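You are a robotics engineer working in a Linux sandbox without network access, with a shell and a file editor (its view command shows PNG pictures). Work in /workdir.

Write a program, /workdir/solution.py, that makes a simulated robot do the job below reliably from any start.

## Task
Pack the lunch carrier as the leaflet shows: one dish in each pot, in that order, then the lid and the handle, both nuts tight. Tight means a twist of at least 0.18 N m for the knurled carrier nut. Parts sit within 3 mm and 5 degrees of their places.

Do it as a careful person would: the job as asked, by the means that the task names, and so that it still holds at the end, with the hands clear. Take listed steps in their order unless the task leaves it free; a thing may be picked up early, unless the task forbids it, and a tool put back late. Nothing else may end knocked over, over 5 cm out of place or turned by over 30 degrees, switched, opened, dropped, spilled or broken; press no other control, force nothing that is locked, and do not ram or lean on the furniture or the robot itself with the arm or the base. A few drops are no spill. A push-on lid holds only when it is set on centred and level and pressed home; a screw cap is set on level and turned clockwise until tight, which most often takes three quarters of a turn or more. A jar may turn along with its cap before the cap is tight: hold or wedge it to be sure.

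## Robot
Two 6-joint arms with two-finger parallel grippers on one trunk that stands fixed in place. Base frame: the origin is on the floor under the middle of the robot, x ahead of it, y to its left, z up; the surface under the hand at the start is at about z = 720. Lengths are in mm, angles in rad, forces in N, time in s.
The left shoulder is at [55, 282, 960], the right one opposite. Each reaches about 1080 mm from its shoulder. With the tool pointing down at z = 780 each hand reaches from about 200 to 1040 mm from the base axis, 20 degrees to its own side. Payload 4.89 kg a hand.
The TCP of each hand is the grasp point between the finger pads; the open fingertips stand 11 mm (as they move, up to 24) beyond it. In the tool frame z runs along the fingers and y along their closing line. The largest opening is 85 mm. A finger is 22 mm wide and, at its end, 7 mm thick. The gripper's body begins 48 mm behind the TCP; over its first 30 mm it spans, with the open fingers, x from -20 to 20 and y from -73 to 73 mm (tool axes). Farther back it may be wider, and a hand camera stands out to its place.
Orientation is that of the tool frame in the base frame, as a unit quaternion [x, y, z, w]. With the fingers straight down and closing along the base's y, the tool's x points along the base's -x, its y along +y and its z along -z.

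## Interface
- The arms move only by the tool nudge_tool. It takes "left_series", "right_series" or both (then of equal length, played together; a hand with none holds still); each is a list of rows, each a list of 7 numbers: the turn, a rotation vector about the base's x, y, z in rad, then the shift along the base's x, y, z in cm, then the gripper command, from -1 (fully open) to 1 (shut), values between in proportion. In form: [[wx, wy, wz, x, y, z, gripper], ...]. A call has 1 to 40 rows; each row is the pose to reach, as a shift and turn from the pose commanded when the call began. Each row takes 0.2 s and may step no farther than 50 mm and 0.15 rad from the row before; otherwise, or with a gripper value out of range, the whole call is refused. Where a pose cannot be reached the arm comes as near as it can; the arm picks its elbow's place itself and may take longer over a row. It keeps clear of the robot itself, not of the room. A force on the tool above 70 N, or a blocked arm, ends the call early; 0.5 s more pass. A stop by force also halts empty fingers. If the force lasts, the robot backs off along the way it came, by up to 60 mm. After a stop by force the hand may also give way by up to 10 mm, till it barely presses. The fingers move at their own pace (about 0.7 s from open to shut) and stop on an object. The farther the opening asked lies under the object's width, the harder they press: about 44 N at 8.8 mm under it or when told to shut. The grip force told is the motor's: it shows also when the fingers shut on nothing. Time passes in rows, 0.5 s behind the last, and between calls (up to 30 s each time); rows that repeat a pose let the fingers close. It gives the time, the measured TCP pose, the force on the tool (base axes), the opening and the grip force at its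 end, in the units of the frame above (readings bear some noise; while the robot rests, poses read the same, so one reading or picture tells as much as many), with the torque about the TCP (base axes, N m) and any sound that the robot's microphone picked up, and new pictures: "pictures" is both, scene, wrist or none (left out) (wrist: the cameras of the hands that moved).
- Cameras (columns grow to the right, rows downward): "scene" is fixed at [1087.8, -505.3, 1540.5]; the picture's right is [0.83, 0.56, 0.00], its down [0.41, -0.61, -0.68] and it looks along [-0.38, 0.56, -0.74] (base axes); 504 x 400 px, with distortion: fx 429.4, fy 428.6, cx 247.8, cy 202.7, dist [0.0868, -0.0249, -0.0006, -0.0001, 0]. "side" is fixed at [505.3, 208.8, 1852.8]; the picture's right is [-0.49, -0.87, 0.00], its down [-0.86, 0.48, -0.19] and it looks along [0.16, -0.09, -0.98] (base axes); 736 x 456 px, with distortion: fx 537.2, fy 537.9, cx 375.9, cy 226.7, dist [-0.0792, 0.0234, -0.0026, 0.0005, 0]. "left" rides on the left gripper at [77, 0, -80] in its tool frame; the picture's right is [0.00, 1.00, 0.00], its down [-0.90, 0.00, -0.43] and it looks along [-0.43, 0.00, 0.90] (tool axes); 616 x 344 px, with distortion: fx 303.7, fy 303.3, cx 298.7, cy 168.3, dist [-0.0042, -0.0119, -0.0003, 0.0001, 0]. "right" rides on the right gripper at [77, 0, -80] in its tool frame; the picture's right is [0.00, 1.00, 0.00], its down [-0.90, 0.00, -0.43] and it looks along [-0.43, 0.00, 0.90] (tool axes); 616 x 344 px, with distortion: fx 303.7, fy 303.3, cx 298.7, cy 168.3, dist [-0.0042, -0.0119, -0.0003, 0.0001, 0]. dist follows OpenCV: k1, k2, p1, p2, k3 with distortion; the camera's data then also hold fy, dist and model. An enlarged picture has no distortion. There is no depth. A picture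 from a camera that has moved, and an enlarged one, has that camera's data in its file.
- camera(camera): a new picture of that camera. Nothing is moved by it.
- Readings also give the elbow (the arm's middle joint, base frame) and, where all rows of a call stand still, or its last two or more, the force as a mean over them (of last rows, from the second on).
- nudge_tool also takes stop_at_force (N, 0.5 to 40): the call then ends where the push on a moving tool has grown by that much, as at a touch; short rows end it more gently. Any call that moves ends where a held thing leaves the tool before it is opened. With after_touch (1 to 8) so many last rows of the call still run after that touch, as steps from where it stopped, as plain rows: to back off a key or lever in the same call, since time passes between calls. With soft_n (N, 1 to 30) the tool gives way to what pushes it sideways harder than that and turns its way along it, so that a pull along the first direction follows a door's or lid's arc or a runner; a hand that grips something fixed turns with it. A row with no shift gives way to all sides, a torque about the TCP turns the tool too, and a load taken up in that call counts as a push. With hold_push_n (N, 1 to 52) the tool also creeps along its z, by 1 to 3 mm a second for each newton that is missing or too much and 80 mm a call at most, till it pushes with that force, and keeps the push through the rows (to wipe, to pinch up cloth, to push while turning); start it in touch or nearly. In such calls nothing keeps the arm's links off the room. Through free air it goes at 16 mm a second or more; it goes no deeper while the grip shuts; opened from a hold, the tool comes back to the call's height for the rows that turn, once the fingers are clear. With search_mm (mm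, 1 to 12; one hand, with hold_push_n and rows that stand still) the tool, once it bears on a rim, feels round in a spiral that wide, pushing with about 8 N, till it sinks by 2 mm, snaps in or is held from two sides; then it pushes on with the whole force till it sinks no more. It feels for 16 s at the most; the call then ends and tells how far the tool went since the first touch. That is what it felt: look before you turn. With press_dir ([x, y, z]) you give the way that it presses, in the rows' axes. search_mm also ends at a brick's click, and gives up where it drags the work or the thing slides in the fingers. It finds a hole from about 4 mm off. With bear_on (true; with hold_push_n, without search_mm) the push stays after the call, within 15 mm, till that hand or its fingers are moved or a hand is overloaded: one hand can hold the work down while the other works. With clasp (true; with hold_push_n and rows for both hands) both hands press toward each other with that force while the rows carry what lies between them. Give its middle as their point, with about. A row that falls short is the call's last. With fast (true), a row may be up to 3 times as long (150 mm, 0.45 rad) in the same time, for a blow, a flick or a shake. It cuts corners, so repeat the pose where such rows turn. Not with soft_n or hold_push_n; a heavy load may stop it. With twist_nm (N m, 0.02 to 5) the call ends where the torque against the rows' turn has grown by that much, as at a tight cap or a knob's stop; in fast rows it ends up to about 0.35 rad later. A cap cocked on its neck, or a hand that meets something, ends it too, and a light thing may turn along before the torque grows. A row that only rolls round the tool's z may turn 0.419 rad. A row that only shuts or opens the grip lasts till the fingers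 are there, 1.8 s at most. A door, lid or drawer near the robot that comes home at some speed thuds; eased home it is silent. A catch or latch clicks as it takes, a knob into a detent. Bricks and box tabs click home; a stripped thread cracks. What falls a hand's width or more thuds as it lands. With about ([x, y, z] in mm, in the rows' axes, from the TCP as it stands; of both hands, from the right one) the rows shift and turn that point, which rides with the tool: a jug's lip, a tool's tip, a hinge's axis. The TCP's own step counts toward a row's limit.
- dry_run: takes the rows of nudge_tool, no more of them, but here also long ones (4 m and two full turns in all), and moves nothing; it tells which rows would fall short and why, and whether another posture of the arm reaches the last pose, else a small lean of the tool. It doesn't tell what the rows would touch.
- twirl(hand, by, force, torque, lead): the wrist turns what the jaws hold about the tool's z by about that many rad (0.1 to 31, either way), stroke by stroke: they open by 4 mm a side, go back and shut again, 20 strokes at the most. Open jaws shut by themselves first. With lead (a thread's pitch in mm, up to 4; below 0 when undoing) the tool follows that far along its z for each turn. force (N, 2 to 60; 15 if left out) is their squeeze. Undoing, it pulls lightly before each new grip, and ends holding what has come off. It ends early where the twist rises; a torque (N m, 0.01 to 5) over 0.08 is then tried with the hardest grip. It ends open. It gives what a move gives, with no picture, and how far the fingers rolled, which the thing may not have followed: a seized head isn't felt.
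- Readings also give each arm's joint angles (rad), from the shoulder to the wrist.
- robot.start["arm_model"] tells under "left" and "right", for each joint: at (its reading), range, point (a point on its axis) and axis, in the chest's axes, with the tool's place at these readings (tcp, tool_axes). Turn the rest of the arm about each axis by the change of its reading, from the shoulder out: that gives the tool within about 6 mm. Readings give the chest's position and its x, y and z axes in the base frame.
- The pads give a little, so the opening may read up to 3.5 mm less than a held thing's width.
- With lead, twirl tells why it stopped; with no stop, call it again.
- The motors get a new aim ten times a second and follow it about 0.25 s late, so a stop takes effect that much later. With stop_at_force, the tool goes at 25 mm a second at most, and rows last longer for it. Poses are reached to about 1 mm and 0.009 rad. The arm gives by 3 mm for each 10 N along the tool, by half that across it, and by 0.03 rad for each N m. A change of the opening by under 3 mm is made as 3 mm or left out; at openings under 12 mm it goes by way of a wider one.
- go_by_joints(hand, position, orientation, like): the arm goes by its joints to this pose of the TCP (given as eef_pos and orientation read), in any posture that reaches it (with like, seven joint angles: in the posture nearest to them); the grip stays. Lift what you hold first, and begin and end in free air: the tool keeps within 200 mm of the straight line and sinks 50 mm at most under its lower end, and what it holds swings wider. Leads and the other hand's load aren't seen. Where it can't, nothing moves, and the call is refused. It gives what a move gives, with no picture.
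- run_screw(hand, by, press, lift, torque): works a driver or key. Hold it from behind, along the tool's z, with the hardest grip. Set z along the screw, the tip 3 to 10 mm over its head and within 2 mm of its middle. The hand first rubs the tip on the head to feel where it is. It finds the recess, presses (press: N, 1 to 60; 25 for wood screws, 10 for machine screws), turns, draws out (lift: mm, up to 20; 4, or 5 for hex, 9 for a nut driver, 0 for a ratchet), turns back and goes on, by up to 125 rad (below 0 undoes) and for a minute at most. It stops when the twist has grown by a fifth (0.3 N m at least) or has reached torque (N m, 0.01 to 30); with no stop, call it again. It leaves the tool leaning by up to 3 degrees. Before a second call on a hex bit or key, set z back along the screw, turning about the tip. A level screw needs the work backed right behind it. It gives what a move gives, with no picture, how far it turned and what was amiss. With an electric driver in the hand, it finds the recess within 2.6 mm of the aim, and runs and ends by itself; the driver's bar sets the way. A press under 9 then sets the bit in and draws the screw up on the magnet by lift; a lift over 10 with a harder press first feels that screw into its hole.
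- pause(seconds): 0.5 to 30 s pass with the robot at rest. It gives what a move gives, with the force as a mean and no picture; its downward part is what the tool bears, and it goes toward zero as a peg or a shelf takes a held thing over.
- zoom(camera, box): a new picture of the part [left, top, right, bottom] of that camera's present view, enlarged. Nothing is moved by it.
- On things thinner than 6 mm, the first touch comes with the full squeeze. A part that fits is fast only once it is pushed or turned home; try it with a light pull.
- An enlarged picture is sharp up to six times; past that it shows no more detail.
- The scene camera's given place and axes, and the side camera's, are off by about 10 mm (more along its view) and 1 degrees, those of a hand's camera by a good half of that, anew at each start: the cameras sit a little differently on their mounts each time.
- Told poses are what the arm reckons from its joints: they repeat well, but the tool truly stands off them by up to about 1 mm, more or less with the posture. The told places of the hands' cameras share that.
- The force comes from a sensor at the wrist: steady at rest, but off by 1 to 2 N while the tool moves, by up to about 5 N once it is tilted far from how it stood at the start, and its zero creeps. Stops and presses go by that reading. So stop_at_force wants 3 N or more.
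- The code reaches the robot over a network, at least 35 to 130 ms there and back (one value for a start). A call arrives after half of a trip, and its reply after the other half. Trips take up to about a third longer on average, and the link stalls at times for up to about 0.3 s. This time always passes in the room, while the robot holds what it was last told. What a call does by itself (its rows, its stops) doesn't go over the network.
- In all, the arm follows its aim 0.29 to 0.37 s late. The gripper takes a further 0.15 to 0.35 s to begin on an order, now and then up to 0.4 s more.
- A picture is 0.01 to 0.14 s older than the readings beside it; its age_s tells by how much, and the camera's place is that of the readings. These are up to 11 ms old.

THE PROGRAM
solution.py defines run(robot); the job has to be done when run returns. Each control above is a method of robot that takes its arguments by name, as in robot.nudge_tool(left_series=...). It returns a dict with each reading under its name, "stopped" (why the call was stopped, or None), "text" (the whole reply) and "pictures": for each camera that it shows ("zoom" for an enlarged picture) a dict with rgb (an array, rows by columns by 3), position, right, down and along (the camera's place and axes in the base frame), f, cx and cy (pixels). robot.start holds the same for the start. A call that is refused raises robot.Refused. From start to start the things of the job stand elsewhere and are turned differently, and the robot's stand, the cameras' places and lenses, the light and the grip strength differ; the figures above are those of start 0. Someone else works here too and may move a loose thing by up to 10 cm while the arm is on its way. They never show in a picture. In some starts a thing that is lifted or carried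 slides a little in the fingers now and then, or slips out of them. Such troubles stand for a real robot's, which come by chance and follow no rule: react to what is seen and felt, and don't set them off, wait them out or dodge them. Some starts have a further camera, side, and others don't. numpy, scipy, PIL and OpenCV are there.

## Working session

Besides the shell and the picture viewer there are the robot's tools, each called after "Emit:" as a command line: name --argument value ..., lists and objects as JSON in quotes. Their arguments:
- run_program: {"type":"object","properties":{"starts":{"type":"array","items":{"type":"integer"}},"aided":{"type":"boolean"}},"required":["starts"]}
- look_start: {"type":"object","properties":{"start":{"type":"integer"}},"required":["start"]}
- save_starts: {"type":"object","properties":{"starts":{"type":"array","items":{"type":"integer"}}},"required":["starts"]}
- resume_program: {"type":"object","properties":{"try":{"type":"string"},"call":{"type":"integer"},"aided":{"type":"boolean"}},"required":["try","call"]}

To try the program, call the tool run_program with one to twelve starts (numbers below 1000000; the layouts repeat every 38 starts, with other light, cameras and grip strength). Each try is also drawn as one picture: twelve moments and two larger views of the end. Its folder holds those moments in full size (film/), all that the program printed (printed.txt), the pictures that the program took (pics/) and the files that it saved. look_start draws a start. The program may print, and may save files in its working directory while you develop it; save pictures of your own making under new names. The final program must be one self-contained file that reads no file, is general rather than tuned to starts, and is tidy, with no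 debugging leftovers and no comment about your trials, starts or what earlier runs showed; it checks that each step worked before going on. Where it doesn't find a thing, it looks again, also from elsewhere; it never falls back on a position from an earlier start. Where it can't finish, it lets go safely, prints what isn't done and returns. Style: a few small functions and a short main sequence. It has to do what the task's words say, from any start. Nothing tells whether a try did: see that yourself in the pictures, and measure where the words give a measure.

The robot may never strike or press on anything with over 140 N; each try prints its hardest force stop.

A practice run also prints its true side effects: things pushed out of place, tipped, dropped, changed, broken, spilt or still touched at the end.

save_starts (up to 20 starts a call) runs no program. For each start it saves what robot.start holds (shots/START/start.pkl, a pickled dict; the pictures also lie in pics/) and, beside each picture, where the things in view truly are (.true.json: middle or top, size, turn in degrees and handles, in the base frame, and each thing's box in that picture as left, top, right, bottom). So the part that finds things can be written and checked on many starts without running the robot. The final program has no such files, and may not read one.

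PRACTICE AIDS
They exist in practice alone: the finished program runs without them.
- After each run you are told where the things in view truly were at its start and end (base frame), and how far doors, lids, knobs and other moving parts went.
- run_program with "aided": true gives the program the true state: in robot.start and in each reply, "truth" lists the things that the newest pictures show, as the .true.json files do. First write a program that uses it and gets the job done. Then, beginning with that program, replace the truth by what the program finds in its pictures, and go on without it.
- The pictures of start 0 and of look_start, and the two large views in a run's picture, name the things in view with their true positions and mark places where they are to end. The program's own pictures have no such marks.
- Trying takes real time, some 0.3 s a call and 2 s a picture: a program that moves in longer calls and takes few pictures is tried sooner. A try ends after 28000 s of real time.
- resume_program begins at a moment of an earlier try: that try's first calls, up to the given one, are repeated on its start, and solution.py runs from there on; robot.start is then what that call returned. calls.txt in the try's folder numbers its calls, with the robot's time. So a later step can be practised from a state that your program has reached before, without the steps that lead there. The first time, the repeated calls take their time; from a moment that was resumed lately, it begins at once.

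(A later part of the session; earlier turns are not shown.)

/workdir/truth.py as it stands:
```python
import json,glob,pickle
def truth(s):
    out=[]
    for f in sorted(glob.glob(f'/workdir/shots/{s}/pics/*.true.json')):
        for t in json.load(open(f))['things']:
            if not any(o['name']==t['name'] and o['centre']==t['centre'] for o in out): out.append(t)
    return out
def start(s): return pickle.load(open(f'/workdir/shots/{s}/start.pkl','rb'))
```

```bash
cd /workdir && cat src/c_hand.py
```

```text
# ---------------------------------------------------------------- the arms

SAFE_HEIGHT = BOARD + 255       # here the hand and its load clear everything
LONGEST, MOST_SPIN, MOST_LEAN = 810, 2.35, 1.2
EMPTY = 0.3                     # N: the grip force reads less with nothing between the fingers
FINGER_STEP = 3.2               # about the least that the opening can change by
FINEST = 0.42                   # mm a pixel: pictures are enlarged no further


def attitude(T):
    """The tool's lean from straight down, about x and y, and its spin about the vertical."""
    lean = swing(-Z, T[:3, 2])
    return np.r_[lean[:2], heading(pose(turn=-lean) @ T @ DOWN)]


def tool(place, lean_x=0, lean_y=0, spin=0):
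    return pose(place, (lean_x, lean_y, 0)) @ turned(spin) @ DOWN


def backed(T, length):
    return T @ pose(-length * Z)


class Hand:
    def __init__(self, robot, side):
        self.robot, self.side, self.out = robot, side, 1 if side == 'left' else -1
        self.shoulder = np.add(robot.start['chest position'], robot.start['arm_model'][side]['point'][0])
        self.read(robot.start)
        self.opening, self.load = 85, None
        self.lens = robot.start['pictures'][side]
        self.camera = inv(self.T) @ camera_pose(self.lens)
        self.mount, self.wood = np.eye(4), None     # the camera's error in place, and its colour of wood

    def read(self, reply):
        place, turn, self.moment, self.width, self.force = (
            reply[f'{self.side}_{name}'] for name in ('eef_pos', 'orientation', 'moment', 'grip_width', 'grip_force'))
        self.T = pose(place, Rotation.from_quat(turn).as_rotvec())

    def wrist(self, T):
        """The wrist's three joints for this pose, from the tool to the forearm."""
        last = T[:3, 3] - 242 * T[:3, 2]
        x, y, _ = last - self.shoulder
        bearing = math.atan2(y, x) + self.out * math.asin(134 / max(math.hypot(x, y), 134))
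        across = np.array([-math.sin(bearing), math.cos(bearing), 0])
        middle = last - 100 * unit(np.cross(T[:3, 2], across))
        return np.array([last, middle, middle + self.out * 134 * across])

    def stretch(self, T):
        return norm(self.wrist(T)[2] - self.shoulder)

    def strain(self, T):
        """How awkward this pose is. The wrist is kept in from the left, where the table meets a wall."""
        *lean, spin = attitude(T)
        stretch = self.stretch(T)
        if stretch > LONGEST or abs(spin) > MOST_SPIN or norm(lean) > MOST_LEAN:
            return math.inf
        return (max(stretch - 765, 0) + max(self.wrist(T)[0, 1] - 330, 0)) / 25 + 0.3 * abs(spin) + 1.5 * norm(lean)

    def eased(self, T):
        """The pose, leaning as much as it takes to be in reach."""
        axis = unit(np.cross(T[:3, 3] - self.shoulder, Z))
        leans = [pose(T[:3, 3], lean * axis) @ pose(turn=rotvec(T)) for lean in np.arange(0, 0.9, 0.03)]
        return next((U for U in leans if self.stretch(U) <= LONGEST), leans[-1])

    def play(self, steps, **guard):
        """Runs through these (pose, opening) steps in one call. Tells why it stopped, if it did."""
        rows = [np.r_[rotvec(T @ inv(self.T)), (T - self.T)[:3, 3] / 10,
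                      np.clip(1 - (opening - 0.4) / 42.55, -1, 1)].tolist() for T, opening in steps]
        reply = self.robot.nudge_tool(**{self.side + '_series': rows}, **guard)
        self.read(reply)
        self.opening = steps[-1][1]
        return reply['stopped']

    def grip(self, opening):
        if opening != self.opening:
            self.play([(self.T, opening)] * 2)

    def mean_force(self):
        forces = [self.force]
        for _ in range(4):
            self.read(self.robot.pause(seconds=0.5))
            forces.append(self.force)
        return np.mean(forces)

    def close_gently(self, width, gap):
        """Closes from this width by small steps: fingers that come at speed dent soft food."""
        for opening in np.arange(gap, width + 1, FINGER_STEP)[::-1]:
            self.play([(self.T, opening)] * 5)

    def holds(self, kind):
        if kind in DISHES:
            return self.force > 2 * EMPTY or self.mean_force() > EMPTY
        return self.force > 4 * EMPTY and abs(self.width - kind.grip.width) < 3

    def go(self, goal, step=40, touch=None):
        """Moves straight to the goal, by step mm a row. With touch, tells whether that force ended the move."""
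        for _ in range(12):
            here, there = (np.r_[T[:3, 3], attitude(T)] for T in (self.T, goal))
            count = math.ceil(max(distance(self.T, goal) / step, norm((there - here)[3:]) / 0.14, 1))
            line = np.linspace(here, there, count + 1)[1:21]
            steps = [(tool(p[:3], *p[3:]), self.opening) for p in line]
            stopped = self.play(steps + steps[-1:], **({'stop_at_force': touch} if touch else {}))
            if self.load and not self.holds(self.load.kind):
                raise Trouble(f'the {self.load.kind.name} slipped out of the fingers')
            if stopped and 'left the tool' not in stopped:
                if touch:
                    return True
                raise Trouble(f'the {self.side} arm was stopped: {stopped}')
            if not stopped and count == len(line):
                break
        if distance(self.T, goal) > 6:
            raise Trouble(f'the {self.side} arm fell short')
        return False

    def feel(self):
        """Presses down lightly and feels round in a spiral, till the held part drops over the rod."""
        self.play([(self.T, self.opening)] * 3, hold_push_n=5, search_mm=5, press_dir=[0, 0, -1])

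    def aloft(self, T):
        return self.eased(raised(T, max(SAFE_HEIGHT - T[2, 3], 0)))

    def travel(self, goal):
        """Goes up, across and down."""
        if norm((goal - self.T)[:2, 3]) > 40:
            for T in (self.T, goal):
                if T[2, 3] < SAFE_HEIGHT - 5:
                    self.go(self.aloft(T))
        self.go(goal)

    def park(self):
        home = tool((420, 330 * self.out, SAFE_HEIGHT + 65))
        if distance(self.T, home) > 10:
            self.travel(home)

    def look(self, points=None, margin=12):
        """A picture, enlarged about these points if any are given."""
        size = np.array(self.lens['rgb'].shape[1::-1])
        middle, share = size / 2, 1
        if points is not None:
            seen = apply(inv(self.T @ self.camera @ self.mount), points)
            scale = self.lens['f'] / np.maximum(seen[:, 2:], 20)
            pixels = seen[:, :2] * scale + (self.lens['cx'], self.lens['cy'])
            low, high = np.clip([pixels.min(axis=0) - margin * scale.mean(), pixels.max(axis=0) + margin * scale.mean()],
                                0, size)
            middle, share = (low + high) / 2, np.clip(max(*(high - low) / size, FINEST * scale.mean()), 1 / 6, 1)
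        corner = np.clip(middle - share * size / 2, 0, size - share * size)
        reply = self.robot.zoom(camera=self.side, box=np.r_[corner, corner + share * size].round(2).tolist())
        return View(reply['pictures']['zoom'], self)

    def calibrate(self, kind, foot):
        """Finds how the camera truly sits, from pictures of one part. Tells whether that worked."""
        low = foot + 215 * Z
        stations = [tool(low, spin=spin) for spin in (0, 2, -2)] + [tool(low + 185 * Z)]
        for spin, pitch in ((0, 0.5), (self.out * math.pi / 2, -0.3)):
            aimed = turned(spin) @ turned(pitch, Y) @ DOWN
            stations.append(pose(foot + kind.middle - apply(aimed @ self.camera, (430 - 150 * max(pitch, 0)) * Z)) @ aimed)
        self.travel(stations[0])
        views = []
        for station in stations:
            self.go(self.eased(station))
            views.append(self.look(foot + circle(78, 20), 25))
        results = []
        for depth in (0, -9, 9, -18, 18):
            self.mount = pose(depth * Z)
            T = best_spin(kind, views[:3], align(kind, views, pose(foot), with_mount=True))
            T = fit(kind, views, T, (14, 11, 9, 6, 5, 4, 3, 2, 2), with_mount=True)
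            results.append((match(kind, views, T), self.mount))
        score, mount = max(results, key=lambda result: result[0])
        self.mount = mount if score > 0.7 else np.eye(4)
        return score > 0.7
```

```bash
cd /workdir && cat src/d_job.py
```

```text
# ---------------------------------------------------------------- knowing where things are

SURVEY = {'left': (320, 110), 'right': (-440, -270, -90)}       # the y of each survey picture
STEREO = ((-50, -90), (-50, 90)), ((15, -45), (-125, 45))       # pairs of stations about a part


class Table:
    """The two hands and all the parts, with what is known of their places."""

    def __init__(self, robot):
        self.hands = [Hand(robot, side) for side in ('left', 'right')]
        self.frame, self.lid, self.handle = Part(FRAME), Part(LID), Part(HANDLE)
        self.pots, self.nuts = [Part(POT) for _ in DISHES], [Part(NUT), Part(NUT)]
        self.dishes = [Part(kind) for kind in DISHES]
        self.parts = [self.frame, *self.pots, self.lid, self.handle, *self.dishes[::-1], *self.nuts]
        self.flat_places = []

    def others(self, part):
        return [other for other in self.parts if other is not part and other.known]

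    def call_on(self, hand):
        """Gets the other hand out of this one's way."""
        for other in self.hands:
            if other is not hand:
                other.park()

    def survey(self, round):
        views = []
        for hand in self.hands:
            self.call_on(hand)
            for y in SURVEY[hand.side]:
                hand.travel(hand.eased(tool((600 + 70 * round, y - 35 * round * hand.out, 1100), 0, 0.1 + 0.1 * round)))
                views.append(hand.look())
            if hand.wood is None:
                hand.wood = wood_colour([view for view in views if view.hand is hand])
        return views

    def calibrate(self, views):
        """Each hand's camera is checked on a pot or the lid, one that stands near the robot."""
        marks = [(kind, foot) for kind, count in ((POT, 5), (LID, 1))
                 for foot in islice(sightings(kind, views, BOARD), count) if foot[1] < 330]
        for hand in self.hands[::-1]:
            self.call_on(hand)
            marks.sort(key=lambda mark: norm(mark[1][:2] - (550, 250 * hand.out)))
            if not any(hand.calibrate(*mark) for mark in marks[:3]):
                raise Trouble(f'the {hand.side} camera could not be calibrated')

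    def stack(self, part):
        """The parts that are on this one's rods."""
        return [other for other in self.parts if other.on is part and other.kind.entry is not None]

    def mark(self, part):
        """What the part is told by: a loaded frame by its topmost pot, lid or handle."""
        return max((other for other in self.stack(part) if other.kind.eared),
                   key=lambda other: other.local[2, 3], default=part)

    def fit_carrier(self, views, T, free):
        """Fits the frame together with its stack, which has some play and so counts for less."""
        stack = self.stack(self.frame)
        carrier = replace(FRAME, pieces=FRAME.pieces + [replace(piece, T=part.local @ piece.T, weight=0.3)
                                                        for part in stack for piece in part.kind.pieces])
        for view in views:
            view.behind([other for other in self.others(self.frame) if other not in stack])
        T = fit(carrier, views, T, free=free)
        return T, match(carrier, views, T)

    def measure(self, part, views):
        """The part's pose in these views, and how well it matches."""
        mark, guess = self.mark(part), part.T
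        T, score = recognise(mark.kind, [view.behind(self.others(mark)) for view in views], mark.T,
                             0.8 if mark.kind is POT else 0.85)
        if mark is part:
            return T, score
        T = pose((*T[:2, 3], guess[2, 3]), heading(nearest_spin(FRAME, T, guess)) * Z)
        return max((self.fit_carrier(views, start, (0, 0, 1, 1, 1, 1))
                    for start in (guess, T, T @ turned(0.05), T @ turned(-0.05))), key=lambda result: result[1])

    def examine(self, part, hand=None, pairs=STEREO):
        """Measures the part from two sides, near where it is thought to be. Gives the views if it is there."""
        x, y, _ = part.middle
        hand = hand or min(self.hands, key=lambda hand: norm(hand.shoulder - part.middle))
        self.call_on(hand)
        tall = part.points[:, 2].max() > 800        # then the hand leans, or its fingers would hide the top
        middle = np.array([min(x, 900) + 25 * tall, min(y, 240), SAFE_HEIGHT + 75.0 * tall])     # clear of the wall
        lean = min((y - middle[1]) / 500, 0.6), -0.25 * tall
        excess = max(hand.stretch(tool(middle + (-50, -90 * hand.out, 0), *lean)) - LONGEST, 0)
        middle[:2] += min(excess, 60) * unit(hand.shoulder[:2] - middle[:2])
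        for pair in pairs:
            views = []
            stations = [tool(middle + (*step, 0), *lean) for step in pair]
            for station in sorted(stations, key=lambda T: distance(T, hand.T)):
                hand.travel(hand.eased(station))
                views.append(hand.look(np.vstack([part.points, self.mark(part).points]), 22))
            T, score = self.measure(part, views)
            twins = [other for other in self.others(part) if other.kind is part.kind and distance(other.T, T) < 15]
            if score > GOOD_MATCH and plausible(part.kind, views, T) and not twins:
                part.T = nearest_spin(part.kind, T, part.T)
                return views
        return None

    def spot(self, part, views):
        """Examines the likeliest places in the survey till the part is found."""
        mark = self.mark(part)
        rise = 0 if mark is part else mark.local[2, 3]
        taken = [other.middle[:2] for other in self.others(part) if other.on is not part]
        feet = sightings(mark.kind, views, BOARD + rise)
        for foot in islice((foot for foot in feet if all(norm(foot[:2] - t) > 30 for t in taken)), 5):
            part.on, part.local = None, pose(foot - rise * Z)
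            with suppress(Trouble):
                if self.examine(part, pairs=STEREO[:1]):
                    return True
        part.local = None
        return False

    def find(self, parts, views=None):
        for round in range(3):
            views = views or self.survey(round)
            parts, views = [part for part in parts if not self.spot(part, views)], None
            if not parts:
                return
        raise GiveUp(f'the {parts[0].kind.name} is not to be found')

    def see(self, part, hand=None):
        """Measures the part anew. If it has gone it is looked for, and the step in hand starts over."""
        views = self.examine(part, hand)
        if not views:
            if part.seat is not None:
                part.on, part.local = None, self.frame.T @ part.seat
            if part.seat is None or not self.examine(part, pairs=STEREO[:1]):
                self.find([part])
            raise Trouble(f'the {part.kind.name} was not where it had been')
        return views

    def take_stock(self):
        views = self.survey(0)
        self.calibrate(views)
        self.find(self.parts, views)
        self.pots.sort(key=lambda pot: distance(pot.T, self.frame.T))
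        self.nuts.sort(key=lambda nut: nut.T[1, 3])
        feet = [part.T[:3, 3] for part in self.parts
                if part.kind not in DISHES and tilt(part.T) < 0.01 and abs(part.T[2, 3] - BOARD) < 4]
        self.flat_places = feet + [place for ends in combinations(feet, 2) for place in np.linspace(*ends, 7)[1:-1]]


# ---------------------------------------------------------------- moving the parts

APPROACH, LIFT = 70, 40
DEEPER, CARRYING = 0.8, (1.3, 1.15, 1)      # each try at a dish squeezes this much more, and makes do with fewer N
PEEK = {LID: (-25, 0, 0), HANDLE: (0, 25, 0)}       # tool shifts that bring a rod into sight past the part
NUDGES = (0, 0), (1.1, 0), (-1.1, 0), (0, 1.1), (0, -1.1), (2.2, 0), (-2.2, 0)      # along the tool's x and y


def awkwardness(hand, part, solids, T, grasp, rise):
    """The cost of holding the part at T by this grasp and lifting it; infinite where that cannot be done."""
    at = T @ grasp
    strain = hand.strain(at)
    if strain == math.inf or max(hand.stretch(backed(at, APPROACH)), hand.stretch(raised(at, rise))) > LONGEST:
        return math.inf
    points, wrist = gripper(part.kind.grip.loose)[1], hand.wrist(at)
    heights = apply(at, points)[:, 2]
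    floor = np.where(points[:, 2] > -30, apply(T, part.kind.points)[:, 2].min() + 1.5, BOARD + 12)
    if (heights < floor).any() or wrist[:, 2].min() < BOARD + 80:
        return math.inf
    swept = np.vstack([apply(backed(at, length), points) for length in (0, APPROACH / 2, APPROACH)])
    room = min(clearance(solids, swept[swept[:, 2] < SAFE_HEIGHT - 30]), clearance(solids, wrist) - 60)
    return strain + 8 / room if room > 1 else math.inf


def plan(table, part, goals, rise, daring):
    """The best hand and grasp to bring the part to one of the goals: (hand, grasp, start, goal)."""
    kind, options = part.kind, []
    starts, ends = ([T @ turned(a) for T in poses for a in around(kind.spins)] for poses in ([part.T], goals))
    at_start, at_end = (solids_of([other for other in table.others(part) if other.on is not part
                                   and min(distance(other.T, T) for T in poses) < 380]) for poses in ([part.T], goals))

    def best(poses, solids, lift):
        costs = [awkwardness(hand, part, solids, T, grasp, lift) + daring * np.random.random() for T in poses]
        return min(costs), int(np.argmin(costs))

    for hand in table.hands:
        for swivel, spin, lean, axis in kind.grip.ways:
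            grasp = kind.grip.pose(swivel, spin, lean, axis)
            take, start = best(starts, at_start, LIFT)
            leave, end = best(ends, at_end, rise) if take < math.inf else (math.inf, 0)
            options.append((take + leave + 2 * abs(lean) + 3 * abs(math.sin(swivel)), hand, grasp, starts[start], ends[end]))
    cost, *choice = min(options, key=lambda option: option[0])
    return choice if cost < math.inf else None


def pinch(hand, part, at):
    """Takes a dish no harder than it takes to carry it, as felt just off the table."""
    grip = part.kind.grip
    gap = grip.squeeze - DEEPER * min(part.slips, 2)
    for enough in CARRYING:
        hand.grip(grip.loose)
        hand.go(pose(18 * grip.wedged * part.T[:3, 2]) @ at, step=4, touch=4)
        hand.close_gently(grip.width, gap)
        if grip.wedged and hand.go(at, step=1.5, touch=6) and distance(hand.T, at) > 4:
            gap += DEEPER
            continue
        low = hand.T
        hand.go(raised(low, 12), step=4)
        force = hand.mean_force()
        if force > enough:
            part.T = hand.T @ inv(low) @ part.T
            return
        if force > EMPTY:
            hand.go(low, step=3, touch=3)
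        gap = max(gap - DEEPER, grip.squeeze - 2 * DEEPER)
    raise Trouble(f'the fingers got no hold on the {part.kind.name}')


def take(table, hand, part, grasp, start):
    kind, part.T = part.kind, start
    views = table.see(part, hand)
    if distance(part.T, start) > 8 or norm(rotvec(inv(start) @ part.T)) > 0.25:
        raise Trouble(f'the {kind.name} has shifted')
    room = clearance(solids_of(table.others(part)), apply(part.T @ grasp, gripper(kind.grip.wide)[1]))
    hand.grip(kind.grip.wide if room > 3 else kind.grip.loose)
    hand.travel(backed(part.T @ grasp, APPROACH))
    views.append(hand.look(part.points).behind(table.others(part)))
    T, score = recognise(kind, views, part.T, 0.7)
    T = nearest_spin(kind, T, part.T)
    if score < FAIR_MATCH or distance(T, part.T) > 8 or norm(rotvec(inv(T) @ part.T)) > 0.25:
        raise Trouble(f'the {kind.name} has shifted')
    part.T = part.home = T
    hand.go(backed(T @ grasp, 32))
    if hand.go(T @ grasp, step=3, touch=4) and distance(hand.T, T @ grasp) > 3:
        raise Trouble(f'the fingers met something beside the {kind.name}')
    if kind in DISHES:
        pinch(hand, part, T @ grasp)
    else:
        hand.grip(kind.grip.squeeze)
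    if not hand.holds(kind):
        raise Trouble(f'the fingers missed the {kind.name}')
    part.rest_on(hand)
    hand.load = part


def pick(table, hand, part, grasp, start):
    take(table, hand, part, grasp, start)
    hand.go(raised(hand.T, LIFT), step=10)


def held_pose(part, view):
    """How the part sits in the fingers."""
    kind, eye = part.kind, view.eye[:3, 3]
    free = 1, 1, kind in (POT, LID), 1, 1, 1
    T = max((fit(kind, [view], start, free=free) for start in (part.T, align(kind, [view], part.T, 24))),
            key=lambda T: match(kind, [view], T))
    if kind.eared:
        T = polish(kind, [view], T, free)
    if match(kind, [view], T, 3 if kind in DISHES else None) < FAIR_MATCH:
        raise Trouble(f'the {kind.name} has slipped')
    if kind not in DISHES:
        return T
    # A squeezed dish looks smaller, so only a clear change of its bearing counts; it stays midway between the fingers.
    slide, across = eye + unit(apply(T, kind.middle) - eye) * norm(part.middle - eye) - part.middle, part.on.T[:3, 1]
    slide -= (slide @ across) * across
    return pose(slide * (norm(slide) > 2.5)) @ part.T


def check_load(table, hand, part):
    """Measures how the part sits in the fingers and where the frame's rods stand, in one picture."""
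    view, sideways = hand.look(), (0, 0, 0, 1, 1, 0)
    part.T = held_pose(part, view)
    T, score = table.fit_carrier([view], table.frame.T, sideways)
    if score < FAIR_MATCH:
        raise Trouble('the frame has shifted')
    view.behind(table.others(table.frame))
    table.frame.T = fit(replace(FRAME, pieces=THREADS), [view], T, (4, 3, 2, 2), sideways)


def hover_height(seat):
    """How far above its seat a part is clear of the rods."""
    return ROD_TOP + 14 - seat[2, 3]


def insert(table, hand, part, seat):
    """Lowers the held part along the rods to its seat, a pose in the frame."""
    frame, kind = table.frame, part.kind
    hover = hover_height(seat) + 32 * (kind is NUT)     # from nearer, a nut would hide its rod

    def aim(lift, nudge=(0, 0)):
        return raised(frame.T @ seat @ inv(part.local), lift) @ pose((*nudge, 0))

    def lift():
        return (inv(frame.T) @ part.T)[2, 3] - seat[2, 3]

    if kind in DISHES:
        free, stages = 36, [(6, 4), (0, 1.5)]
    else:
        meeting = ROD_TOP - seat[2, 3] - kind.entry
        free, stages = meeting + 4, [(meeting - 5, 0.7), (5, 5), (-8, 1.5)]
    # A dish may have sagged in the fingers and touch down early; a nut beside its rod goes too deep.
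    lowest, highest = -3.5 if kind is NUT else -math.inf, 8 if kind in DISHES else 2.5
    for nudge in NUDGES:
        hand.travel(hand.eased(aim(hover) @ pose(PEEK.get(kind, (0, 0, 0)))))
        check_load(table, hand, part)
        hand.go(hand.eased(aim(hover - 4, nudge)))
        hand.go(aim(free, nudge), step=20)
        for height, step in stages:
            if hand.go(aim(height, nudge), step, touch=4):
                break
        if kind is NUT and lift() > highest:
            hand.feel()
        if lowest < lift() < highest:
            return
        if hand.go(raised(hand.T, max(free - lift(), 0)), step=4, touch=7):     # it has caught, and is not to be forced
            return
        hand.go(hand.eased(raised(hand.T, hover - lift())), step=10)
    raise Trouble(f'the {kind.name} does not go home')


def set_down(hand, part, place):
    """Lowers the held part till it stands at this pose, or touches something."""
    goal = place @ inv(part.local)
    hand.travel(raised(goal, LIFT))
    if not hand.go(raised(goal, 8), step=4, touch=4):
        hand.go(raised(goal, -2), step=1.5, touch=3)


def release(hand, onto=None):
    part, hand.load = hand.load, None
    hand.grip(part.kind.grip.loose)
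    part.rest_on(onto)
    hand.go(raised(hand.T, 35), step=12)
    hand.go(hand.aloft(hand.T))
    hand.grip(85)


def let_go(table):
    """Puts back what a hand still holds, and raises the hands."""
    for hand in table.hands:
        part = hand.load
        if part and hand.holds(part.kind):
            set_down(hand, part, part.home)
            release(hand)
        elif part:
            part.on, part.local, hand.load = None, pose((*part.T[:2, 3], BOARD), rotvec(part.home)), None
            part.slips += 1
        if hand.T[2, 3] < SAFE_HEIGHT - 5:
            if hand.force > EMPTY:
                hand.grip(min(hand.width + 8, 85))
            with suppress(Trouble):
                hand.go(backed(hand.T, 25), step=10)
            hand.go(hand.aloft(hand.T))
        hand.grip(85)


def seated(table, part, slack):
    """Whether the part is in its seat. A dish has room in its pot, and is allowed this much slack."""
    seat = table.frame.T @ part.seat
    M = inv(seat) @ part.T
    if part.kind not in DISHES:
        return norm(M[:2, 3]) < 3 and abs(M[2, 3]) < 3 and tilt(M) < 0.14
    x, y, z = part.middle - apply(seat, part.kind.middle)
    if math.hypot(x, y) > 28 or abs(z) > 8 or tilt(M) > 1:
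        return False
    part.T = pose((x, y, 0)) @ seat     # on the pot's flat floor it can only stand level
    return math.hypot(x, y) < slack


def resting(kind, place, lean, bearing):
    T = turned(bearing) @ turned(lean, Y)
    return pose(place - apply(T, kind.points)[:, 2].min() * Z) @ T


def free_places(table, part):
    """A few places on the board with room for the part, those that both hands reach first."""
    solids, places = solids_of(table.others(part)), []
    room = np.vstack([part.kind.points @ turned(a)[:3, :3] for a in around(4)])
    for place in sorted(table.flat_places, key=lambda place: max(hand.stretch(tool(place)) for hand in table.hands)):
        if all(norm(place - other) > 70 for other in places) and clearance(solids, place + room) > 10:
            places.append(place)
    return places[:6]


def restage(table, part, daring):
    """Stands the part in a better place: upright or, if it is a nut that lies far over, more nearly so."""
    kind, places, choice = part.kind, free_places(table, part), None
    for lean in (0, 0.85, 1.57, 1.7, 1.8) if kind is NUT else (0,):
        bearings = around(6) if lean else around(4)[2:3 + kind.eared]
        goals = [resting(kind, place, lean, bearing) for place in places for bearing in bearings][:12]
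        choice = choice or goals and plan(table, part, goals, LIFT, daring)
    if not choice:
        raise Trouble(f'no way to grasp the {kind.name}')
    hand, grasp, start, end = choice
    pick(table, hand, part, grasp, start)
    set_down(hand, part, end)
    release(hand)
    return hand


def carry(table, part, daring):
    """Brings the part to its seat, or restages it if no grasp serves both ends."""
    rise = LIFT if part.kind in DISHES else hover_height(part.seat)      # a dish may lean on its way down
    choice = plan(table, part, [table.frame.T @ part.seat], rise, daring)
    if not choice:
        return restage(table, part, daring)
    hand, grasp, start, end = choice
    seat = inv(table.frame.T) @ end
    table.see(table.frame, hand)
    pick(table, hand, part, grasp, start)
    insert(table, hand, part, seat)
    release(hand, table.frame)
    part.local = seat
    return hand


def pack(table, part, seat):
    """Works at the part till it is seen in its seat."""
    part.seat, hand, troubles = seat, None, 0
    for attempt in range(12):
        try:
            if attempt:
                let_go(table)
                table.see(table.frame, hand)
                table.see(part, hand)
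            if seated(table, part, 2.5 if attempt < 3 else 5 if attempt < 6 else 28):
                part.rest_on(table.frame)
                part.local = nearest_spin(part.kind, seat, part.local)
                return
            hand = carry(table, part, 0.7 * troubles)
        except Trouble as trouble:
            print(f'Trying again: {trouble}.')
            hand, troubles = None, troubles + 1
    raise GiveUp(f'the {part.kind.name} could not be put in its place')


def stacking_list(table):
    """The leaflet's order: each part with its seat in the frame."""
    for level, (pot, food) in enumerate(zip(table.pots, table.dishes)):
        yield pot, pose((POT_SEAT + level * POT_STEP) * Z)
        yield food, pose((POT_SEAT + level * POT_STEP + POT_FLOOR) * Z)
    yield table.lid, pose(LID_SEAT * Z)
    yield table.handle, pose(HANDLE_SEAT * Z)
```

```bash
cd /workdir && cat src/e_nuts.py src/f_main.py
```

```text
# ---------------------------------------------------------------- turning the nuts

STROKE = 0.5        # the fingers clear the handle within this angle, either way
SNUG, FIRM, AMPLE = 0.13, 0.24, 0.38        # twists in N m; the task asks for 0.18


class Turner:
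    """A hand at a nut on its rod. It turns the nut in short strokes and holds it in between,
    so that the carrier does not turn along with the other nut."""

    def __init__(self, table, hand, nut):
        self.handle, self.hand, self.nut = table.handle, hand, nut
        self.snug = self.tight = False
        nut.local = pose(nut.local[:3, 3]) @ turned(math.pi * (nut.local[0, 3] > 0))    # camera outward
        leans = [x * X + y * Y for x in np.linspace(-0.3, 0.3, 21) for y in np.linspace(-0.4, 0, 14)]
        self.grasp = min((NUT.grip.pose(0, 0, norm(lean), unit(lean)) for lean in leans), key=self.awkwardness)

    def awkwardness(self, grasp):
        stretch = max(self.hand.stretch(self.nut.T @ turned(a) @ grasp) for a in (-STROKE, 0, STROKE))
        return max(stretch + 5 - LONGEST, 0) + norm(grasp[:2, 2] * (30, 60))

    def at(self, angle, lift=0):
        return raised(self.nut.T @ turned(angle) @ self.grasp, lift)

    def on_thread(self, angle):
        return self.at(angle, (angle - STROKE) / math.tau * NUT_PITCH), self.hand.opening

    def measure(self, lift=0):
        """Measures the nut from both ends of the stroke."""
        hand, nut, views = self.hand, self.nut, []
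        hand.grip(NUT.grip.loose)
        for angle in (-STROKE, STROKE):
            hand.travel(hand.eased(self.at(angle, lift)))
            views.append(hand.look(nut.points, 8).behind([self.handle]))
        T = fit(NUT, views, nut.T, (6, 5, 4, 3, 2, 2), (0, 0, 0, 1, 1, 1))
        if match(NUT, views, T) < FAIR_MATCH:
            raise Trouble('a nut is not where it had been')
        nut.T = T

    def take_hold(self, opening):
        self.hand.grip(NUT.grip.loose)
        self.hand.go(self.at(STROKE))
        self.hand.grip(opening)
        if abs(self.hand.width - NUT.grip.width) > 2.5:
            raise Trouble('the fingers missed a nut')

    def arrive(self):
        self.measure(30)
        self.hand.go(self.hand.eased(self.at(0, 20)))
        if self.hand.go(self.at(0), step=3, touch=4):
            raise Trouble('the fingers met something beside a nut')
        self.measure()
        self.take_hold(NUT.grip.squeeze)

    def run_down(self):
        """One quick, light stroke, which ends where the nut comes to bear."""
        self.take_hold(NUT.grip.squeeze)
        self.snug = bool(self.hand.play([self.on_thread(a) for a in np.linspace(STROKE, -STROKE, 9)[1:]], twist_nm=SNUG))
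        self.nut.local[2, 3] = max(self.nut.local[2, 3] - STROKE / math.pi * NUT_PITCH, NUT_SEAT - 1)

    def twist(self, angle):
        self.hand.play([self.on_thread(angle)] * 5)
        return self.hand.moment[2]

    def tighten(self):
        """One slow stroke with the hardest grip. The nut is tight when it withstands the twist."""
        self.hand.grip(NUT.grip.loose)
        self.hand.go(self.at(STROKE))
        zero, twists = self.twist(STROKE), []
        self.take_hold(0)
        for angle in np.linspace(STROKE, -STROKE, 26)[1:]:
            twists.append(self.twist(angle) - zero)
            self.tight = len(twists) > 3 and (min(twists[-4:]) > FIRM or min(twists[-2:]) > AMPLE)
            if self.tight:
                return


def face_robot(table, daring):
    """Turns the carrier by its handle, if need be, so that each hand has one rod on its side."""
    frame, handle = table.frame, table.handle
    skew = heading(frame.T) % math.pi - math.pi / 2
    if abs(skew) < 0.45:
        return
    choice = plan(table, handle, [handle.T @ turned(-skew)], 0, daring)
    if not choice:
        raise Trouble('no way to grasp the handle')
    hand, grasp, start, end = choice
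    take(table, hand, handle, grasp, start)
    start, held = frame.T, inv(frame.T) @ hand.T
    try:
        for angle in np.linspace(0, heading(inv(handle.T) @ end), 13)[1:]:
            frame.T = start @ turned(angle)
            hand.go(frame.T @ held, step=3)
    finally:
        release(hand, frame)
        handle.local = nearest_spin(HANDLE, handle.seat, handle.local)
    table.see(frame)


def start_nuts(table):
    """Sets a nut on each rod."""
    left = math.copysign(1, table.frame.T[1, 0])
    for nut, side in zip(table.nuts, (-left, left)):
        if nut.on is table.frame:
            table.see(nut)
        if nut.on is not table.frame or norm(nut.local[:2, 3] - (side * ROD_X, 0)) > 4:
            pack(table, nut, pose((side * ROD_X, 0, NUT_START)))


def turn_nuts(table):
    """Both nuts go down in step, or the first would lever up the lid."""
    nuts = sorted(table.nuts, key=lambda nut: -nut.T[1, 3])
    turners = [Turner(table, hand, nut) for hand, nut in zip(table.hands, nuts)]
    table.call_on(turners[0].hand)
    try:
        for turner in turners:
            turner.arrive()
        for _ in range(55):
            for turner in turners:
                if not turner.snug:
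                    turner.run_down()
                elif not turner.tight and all(each.snug for each in turners):
                    turner.tighten()
    finally:
        for hand in table.hands:
            hand.grip(NUT.grip.loose)
    for turner in turners:
        turner.measure()
        if not turner.tight or turner.nut.local[2, 3] > NUT_SEAT + 2.5:
            raise Trouble('a nut is not down and tight')


def fasten(table):
    for attempt in range(5):
        try:
            let_go(table)
            table.see(table.frame)
            face_robot(table, 0.7 * attempt)
            start_nuts(table)
            return turn_nuts(table)
        except Trouble as trouble:
            print(f'Trying again: {trouble}.')
    raise GiveUp('the nuts could not be tightened')


def withdraw(table):
    for _ in range(3):
        try:
            let_go(table)
            for hand in table.hands:
                hand.park()
            return
        except Trouble as trouble:
            print(f'Trying again: {trouble}.')


def run(robot):
    table = Table(robot)
    try:
        table.take_stock()
        for part, seat in stacking_list(table):
            pack(table, part, seat)
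        fasten(table)
        print('The carrier is packed, and both nuts are tight.')
    except Exception as reason:     # whatever it was, the hands are to let go safely
        print(f'The job is not done: {reason}.')
    withdraw(table)
```

```bash
cd /workdir && cat dev/wrap.py; cat dev/lib.py; cat dev/build.py; ls runs/045_start240 runs/045_start262
```

```text
# ================= development wrapper =================
import pickle as _pickle, time as _time, sys as _sys
np.set_printoptions(precision=2, suppress=True, linewidth=200)
_S = dict(clock=0, calls=0, pics=0, truth=[], log=[], table=None)
_F = open('log.txt', 'w'); _print = print
def _log(*a): _print('[%4d %5.0f p%d]' % (_S['calls'], _S['clock'], _S['pics']), *a, file=_F); _F.flush()
def print(*a):
    _log('>>>', *a); _print('[%d]' % _S['calls'], *a); e = _sys.exc_info()[1]
    if e is not None and not isinstance(e, (Trouble, GiveUp)):
        import traceback; _print(traceback.format_exc())
class _Spy:
    def __init__(s, r): s._r = r; s.start = r.start; s.Refused = r.Refused
    def __getattr__(s, n):
        def call(**kw):
            r = getattr(s._r, n)(**kw); _S['calls'] += 1; _S['clock'] = r.get('clock', _S['clock']); _S['last'] = r
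            if r.get('pictures'): _S['pics'] += 1; _S['truth'] = r.get('truth', [])
            extra = [l for l in r['text'].split('\n') if l and not l.startswith(('left_', 'right_', 'chest', 'clock', 'left j', 'right j', 'stopped'))] if n == 'nudge_tool' else []
            if r.get('stopped') or extra:
                side = 'left' if 'left_series' in kw else 'right'
                _log('   stop', side, (r.get('stopped') or '')[:60], r[side + '_eef_pos'], r[side + '_wrist_force'], r[side + '_grip_width'], str(extra)[:150])
            return r
        return call
def _err(kind, T):
    c = apply(T, kind.middle); ts = [t for t in _S['truth'] if t['name'].endswith(kind.name)]
    s = '%s yaw %.1f tilt %.1f' % (T[:3, 3].round(1), math.degrees(math.atan2(T[1, 0], T[0, 0])), math.degrees(tilt(T)))
    if not ts: return s
    t = min(ts, key=lambda t: norm(c - t['centre']))
    return s + ' ERR %s yaw %.1f tilt %.1f' % ((c - t['centre']).round(1), (math.degrees(math.atan2(T[1, 0], T[0, 0])) - t['yaw'] + 90) % 180 - 90 if kind.eared else 0, math.degrees(tilt(T)) - t['tilt'])
_View = View.__init__
def _vi(s, picture, hand):
    _View(s, picture, hand); s.n = _S['calls']
    _S.setdefault('pix', {})[s.n] = dict(picture, rgb=cv2.imencode('.png', picture['rgb'])[1], side=hand.side, T=hand.T, width=hand.width)
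View.__init__ = _vi
def _keep(tag, kind, views, T0, T, score):
    _S['log'].append(dict(tag=tag, kind=kind.name, views=[(v.n, v.hand.mount, v.hidden_by) for v in views], T0=T0, T=T, score=score, truth=_S['truth']))
_recognise = recognise
def recognise(kind, views, guess, *a):
    t0 = _time.process_time(); T, score = _recognise(kind, views, guess, *a); _keep('rec', kind, views, guess, T, score)
    _log(' see', kind.name, views[0].hand.side, 'match %.2f' % score, _err(kind, T), '%.1fs' % (_time.process_time() - t0)); return T, score
_cal = Hand.calibrate
def _calibrate(s, kind, foot):
    ok = _cal(s, kind, foot); _log('calibrate', s.side, kind.name, foot, ok, s.mount[:3, 3], np.degrees(rotvec(s.mount))); return ok
Hand.calibrate = _calibrate
_pinch = pinch
def pinch(hand, part, at):
    n = _S['calls']; _S['mf'] = []
    try: _pinch(hand, part, at)
    finally: _log('   pinch', part.kind.name, 'opening %.1f' % hand.opening, 'width', hand.width, 'forces', np.round(_S['mf'], 2), 'short %.1f' % (distance(hand.T, at) - 12), 'calls', _S['calls'] - n)
_mean_force = Hand.mean_force
def _mf(s):
    f = _mean_force(s); _S.setdefault('mf', []).append(f); return f
Hand.mean_force = _mf
_plausible = plausible
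def plausible(kind, views, T):
    ok = _plausible(kind, views, T)
    if not ok: _log('   implausible', kind.name)
    return ok
_plan = plan
def plan(table, part, goals, *a):
    t0 = _time.process_time(); c = _plan(table, part, goals, *a)
    _log('PLAN', part.kind.name, len(goals), c and (c[0].side, attitude(c[2] @ c[1]), attitude(c[3] @ c[1])), '%.1fs' % (_time.process_time() - t0)); return c
_match = match
def match(kind, views, T, *a):
    q = _match(kind, views, T, *a); who = _sys._getframe(1).f_code.co_name
    if who in ('held_pose', 'fit_carrier', 'calibrate', 'measure'):
        _keep(who, kind, views, T, T, q); _S.setdefault('q', []).append('%s %.2f' % (kind.name, q))
        if who in ('measure',): _log('  ', who, kind.name, '%.2f' % q, _err(kind, T))
    return q
_check_load = check_load
def check_load(table, hand, part):
    a, b = part.local, table.frame.T; _S['q'] = []
    try: _check_load(table, hand, part)
    finally: _log('   load', _S['q'][-2:], 'w', hand.width, hand.force, 'd', (part.local - a)[:3, 3], np.degrees(rotvec(inv(a) @ part.local)), 'frame d', (table.frame.T - b)[:2, 3], '|', _err(part.kind, part.T).split('ERR')[-1], '|', _err(FRAME, table.frame.T).split('ERR')[-1])
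_release = release
def release(hand, onto=None):
    part = hand.load; _log('   release', part.kind.name, (inv(onto.T) @ part.T)[:3, 3] if onto else part.T[:3, 3], 'gf', _S['last'].get(hand.side + '_grip_force')); _release(hand, onto)
def _state(table):
    idx = {id(p): i for i, p in enumerate(table.parts)}
    return dict(parts=[(p.local, idx.get(id(p.on))) for p in table.parts], pots=[idx[id(p)] for p in table.pots], nuts=[idx[id(p)] for p in table.nuts],
                hands=[(h.mount, h.wood, h.opening) for h in table.hands], flat=table.flat_places)
_pack = pack
def pack(table, part, seat):
    if part.on is table.frame and _RESUME: part.seat = seat; return
    _S.setdefault('states', {})[_S['calls']] = _state(table); _log('PACK', part.kind.name); _pack(table, part, seat); _S['states'][_S['calls']] = _state(table)
_tighten = Turner.tighten; _twist = Turner.twist
def _tw(s, a):
    m = _twist(s, a); _S['tw'].append(m); return m
def _ti(s):
    _S['tw'] = []
    try: _tighten(s)
    finally: _log('tighten', s.hand.side, 'strokes', getattr(s, 'n', 0), ' '.join('%.2f' % (m - _S['tw'][0]) for m in _S['tw'][1:]), s.tight)
    if s.tight: print('tight', s.hand.side, getattr(s, 'n', 0), '%.2f' % (max(_S['tw']) - _S['tw'][0]))
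    s.n = getattr(s, 'n', 0) + (len(_S['tw']) - 1) / 25
_down = Turner.run_down
def _rd(s): _down(s); s.n = getattr(s, 'n', 0) + 1
Turner.twist, Turner.tighten, Turner.run_down = _tw, _ti, _rd
_measure = Table.measure
def _me(s, part, views):
    T, q = _measure(s, part, views)
    if s.mark(part) is not part: _log('   carrier %.2f' % q, _err(FRAME, T))
    return T, q
Table.measure = _me
_turn_nuts = turn_nuts
def turn_nuts(table):
    _S.setdefault('states', {})[_S['calls']] = _state(table); _log('TURN'); _turn_nuts(table)
_fasten = fasten
def fasten(table):
    _S.setdefault('states', {})[_S['calls']] = _state(table); _log('FASTEN'); _fasten(table); _log('nuts', [n.local[:3, 3] for n in table.nuts])
_stock = Table.take_stock
def _take_stock(table):
    _S['table'] = table
    if not _RESUME: return _stock(table)
    st = _pickle.loads(_RESUME)
    for p, (local, on) in zip(table.parts, st['parts']): p.local, p.on = (None if local is None else np.array(local)), None if on is None else table.parts[on]
    table.pots, table.nuts = [table.parts[i] for i in st['pots']], [table.parts[i] for i in st['nuts']]
    for h, (m, w, o) in zip(table.hands, st['hands']): h.mount, h.wood, h.opening = np.array(m), np.array(w), o
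    feet = table.flat_places = [np.array(T) if np.ndim(T) == 1 else np.array(T)[:3, 3] for T in st['flat']]
    if len(feet) < 10: table.flat_places = feet + [place for ends in combinations(feet, 2) for place in np.linspace(*ends, 7)[1:-1]]
Table.take_stock = _take_stock
_run = run
def run(robot):
    if _RESUME:
        for k, v in _pickle.loads(_START).items(): robot.start.setdefault(k, v)
        if 'left' not in (robot.start.get('pictures') or {}) or 'right' not in robot.start['pictures']:
            robot.start['pictures'] = {s: robot.camera(camera=s)['pictures'][s] for s in ('left', 'right')}
    try: _run(_Spy(robot))
    finally:
        print('END %.0f s' % _S['clock']); _pickle.dump({k: _S.get(k) for k in ('log', 'pix', 'states')}, open('log.pkl', 'wb'))
import sys,glob,pickle,time,os
os.environ.setdefault('OMP_NUM_THREADS','1'); os.environ.setdefault('OPENBLAS_NUM_THREADS','1')
sys.path.insert(0,'/workdir')
for f in sorted(glob.glob('/workdir/src/*.py')): exec(compile(open(f).read(),f,'exec'))
from truth import truth
np.set_printoptions(precision=2,suppress=True,linewidth=200)
class FakeHand:
    def __init__(s): s.mount=np.eye(4); s.wood=np.zeros(3)
def kind_of(name):
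    for k in [FRAME,POT,LID,HANDLE,NUT]+DISHES:
        if name.endswith(k.name): return k
def tpose(t): return pose([*t['centre'][:2],t['centre'][2]-t['size'][2]/2],Z*math.radians(t['yaw']))
def load6(run):
    hands={'left':FakeHand(),'right':FakeHand()}; out=[]
    for e in pickle.load(open(run+'/log.pkl','rb')):
        pic=dict(e['pic']); pic['rgb']=cv2.imdecode(pic['rgb'],1)
        if e['tag']=='pair':
            k=norm(np.array(e['t']['centre'])-pic['position'])/pic['f']/float(os.environ.get('MMPX',0.42))
            if k<1:
                pic['rgb']=cv2.resize(pic['rgb'],None,fx=k,fy=k,interpolation=cv2.INTER_AREA); pic['f']*=k; pic['cx']=(pic['cx']+.5)*k-.5; pic['cy']=(pic['cy']+.5)*k-.5
        h=hands[e['side']]; h.T=np.eye(4); h.T[:3,:3]=e['R']; h.T[:3,3]=e['p']; h.width=e['w']
        v=View(pic,h); v.rgb=pic['rgb']; v.tag,v.t,v.side=e['tag'],e['t'],e['side']; out.append(v)
    return out
def draw(kind,T,v,scale=1,im=None):
    if im is None: im=cv2.resize(v.rgb,None,fx=scale,fy=scale,interpolation=cv2.INTER_CUBIC)
    for p in trace(kind,T,v)[1]: cv2.circle(im,tuple(np.round(((p+.5)*scale-.5)*16).astype(int)),12,(255,0,255),-1,cv2.LINE_AA,4)
    return im
def tile(ims,out,cols=3):
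    h=max(i.shape[0] for i in ims); w=max(i.shape[1] for i in ims)
    W=np.zeros((h*((len(ims)+cols-1)//cols),w*cols,3),np.uint8)
    for k,i in enumerate(ims): W[h*(k//cols):h*(k//cols)+i.shape[0],w*(k%cols):w*(k%cols)+i.shape[1]]=i
    if os.path.exists(out): os.remove(out)
    cv2.imwrite(out,W[...,::-1])
def loadlog(run):
    L=pickle.load(open('/workdir/runs/'+run+'/log.pkl','rb')); cache={}
    def view(n,mount,hidden):
        pic=dict(L['pix'][n]); pic['rgb']=cv2.imdecode(pic['rgb'],1)
        h=FakeHand(); h.T,h.width,h.mount,h.side=pic['T'],pic['width'],mount,pic['side']
        v=View(pic,h); v.rgb=pic['rgb']; v.hidden_by=hidden; v.n=n; return v
    for e in L['log']:
        e['get']=lambda e=e:[view(*x) for x in e['views']]; e['run']=run; e['K']=kind_of(e['kind']); e['n']=e['views'][-1][0]
        ts=[t for t in e['truth'] if t['name'].endswith(e['kind'])]
        e['t']=min(ts,key=lambda t:norm(apply(e['T'],e['K'].middle)-t['centre'])) if ts else None
    return L['log']
def crop(kind,T,v,size=400,marks=True,pad=1.35):
    p=v.project(apply(T,kind.points)); c=(p.max(0)+p.min(0))/2; r=(p.max(0)-p.min(0)).max()/2*pad; k=size/2/r
    im=cv2.warpAffine(v.rgb,np.array([[k,0,size/2-k*c[0]],[0,k,size/2-k*c[1]]]),(size,size),flags=cv2.INTER_CUBIC)
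    if marks:
        for q in trace(kind,T,v)[1]: cv2.circle(im,tuple(np.round(((q-c)*k+size/2)*16).astype(int)),20,(255,0,255),-1,cv2.LINE_AA,4)
    return im
"""build.py [dev [RUN CALL]] : concatenates src into solution.py"""
import sys,glob,pickle,numpy as np
s=''.join(open(f).read() for f in sorted(glob.glob('/workdir/src/*.py')))
if len(sys.argv)>1:
    s+=open('/workdir/dev/wrap.py').read(); res=st=None
    def plain(x):
        if isinstance(x,np.ndarray): return x.tolist()
        if isinstance(x,dict): return {k:plain(v) for k,v in x.items()}
        if isinstance(x,(list,tuple)): return [plain(v) for v in x]
        return x
    if len(sys.argv)>3:
        res=pickle.dumps(plain(pickle.load(open(f'/workdir/runs/{sys.argv[2]}/log.pkl','rb'))['states'][int(sys.argv[3])]))
        s0=pickle.load(open('/workdir/shots/0/start.pkl','rb')); st=pickle.dumps({k:s0[k] for k in('arm_model','chest position')})
    s+=f'_RESUME={res!r}\n_START={st!r}\n'
    if len(sys.argv)>4: s+=open(sys.argv[4]).read()
open('/workdir/solution.py','w').write(s); compile(s,'solution.py','exec'); print(len(s.split('\n')),'lines')
runs/045_start240:
calls.txt
film
film.png
log.pkl
log.txt
pics
printed.txt
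solution.py

runs/045_start262:
calls.txt
film
film.png
log.pkl
log.txt
pics
printed.txt
solution.py
```

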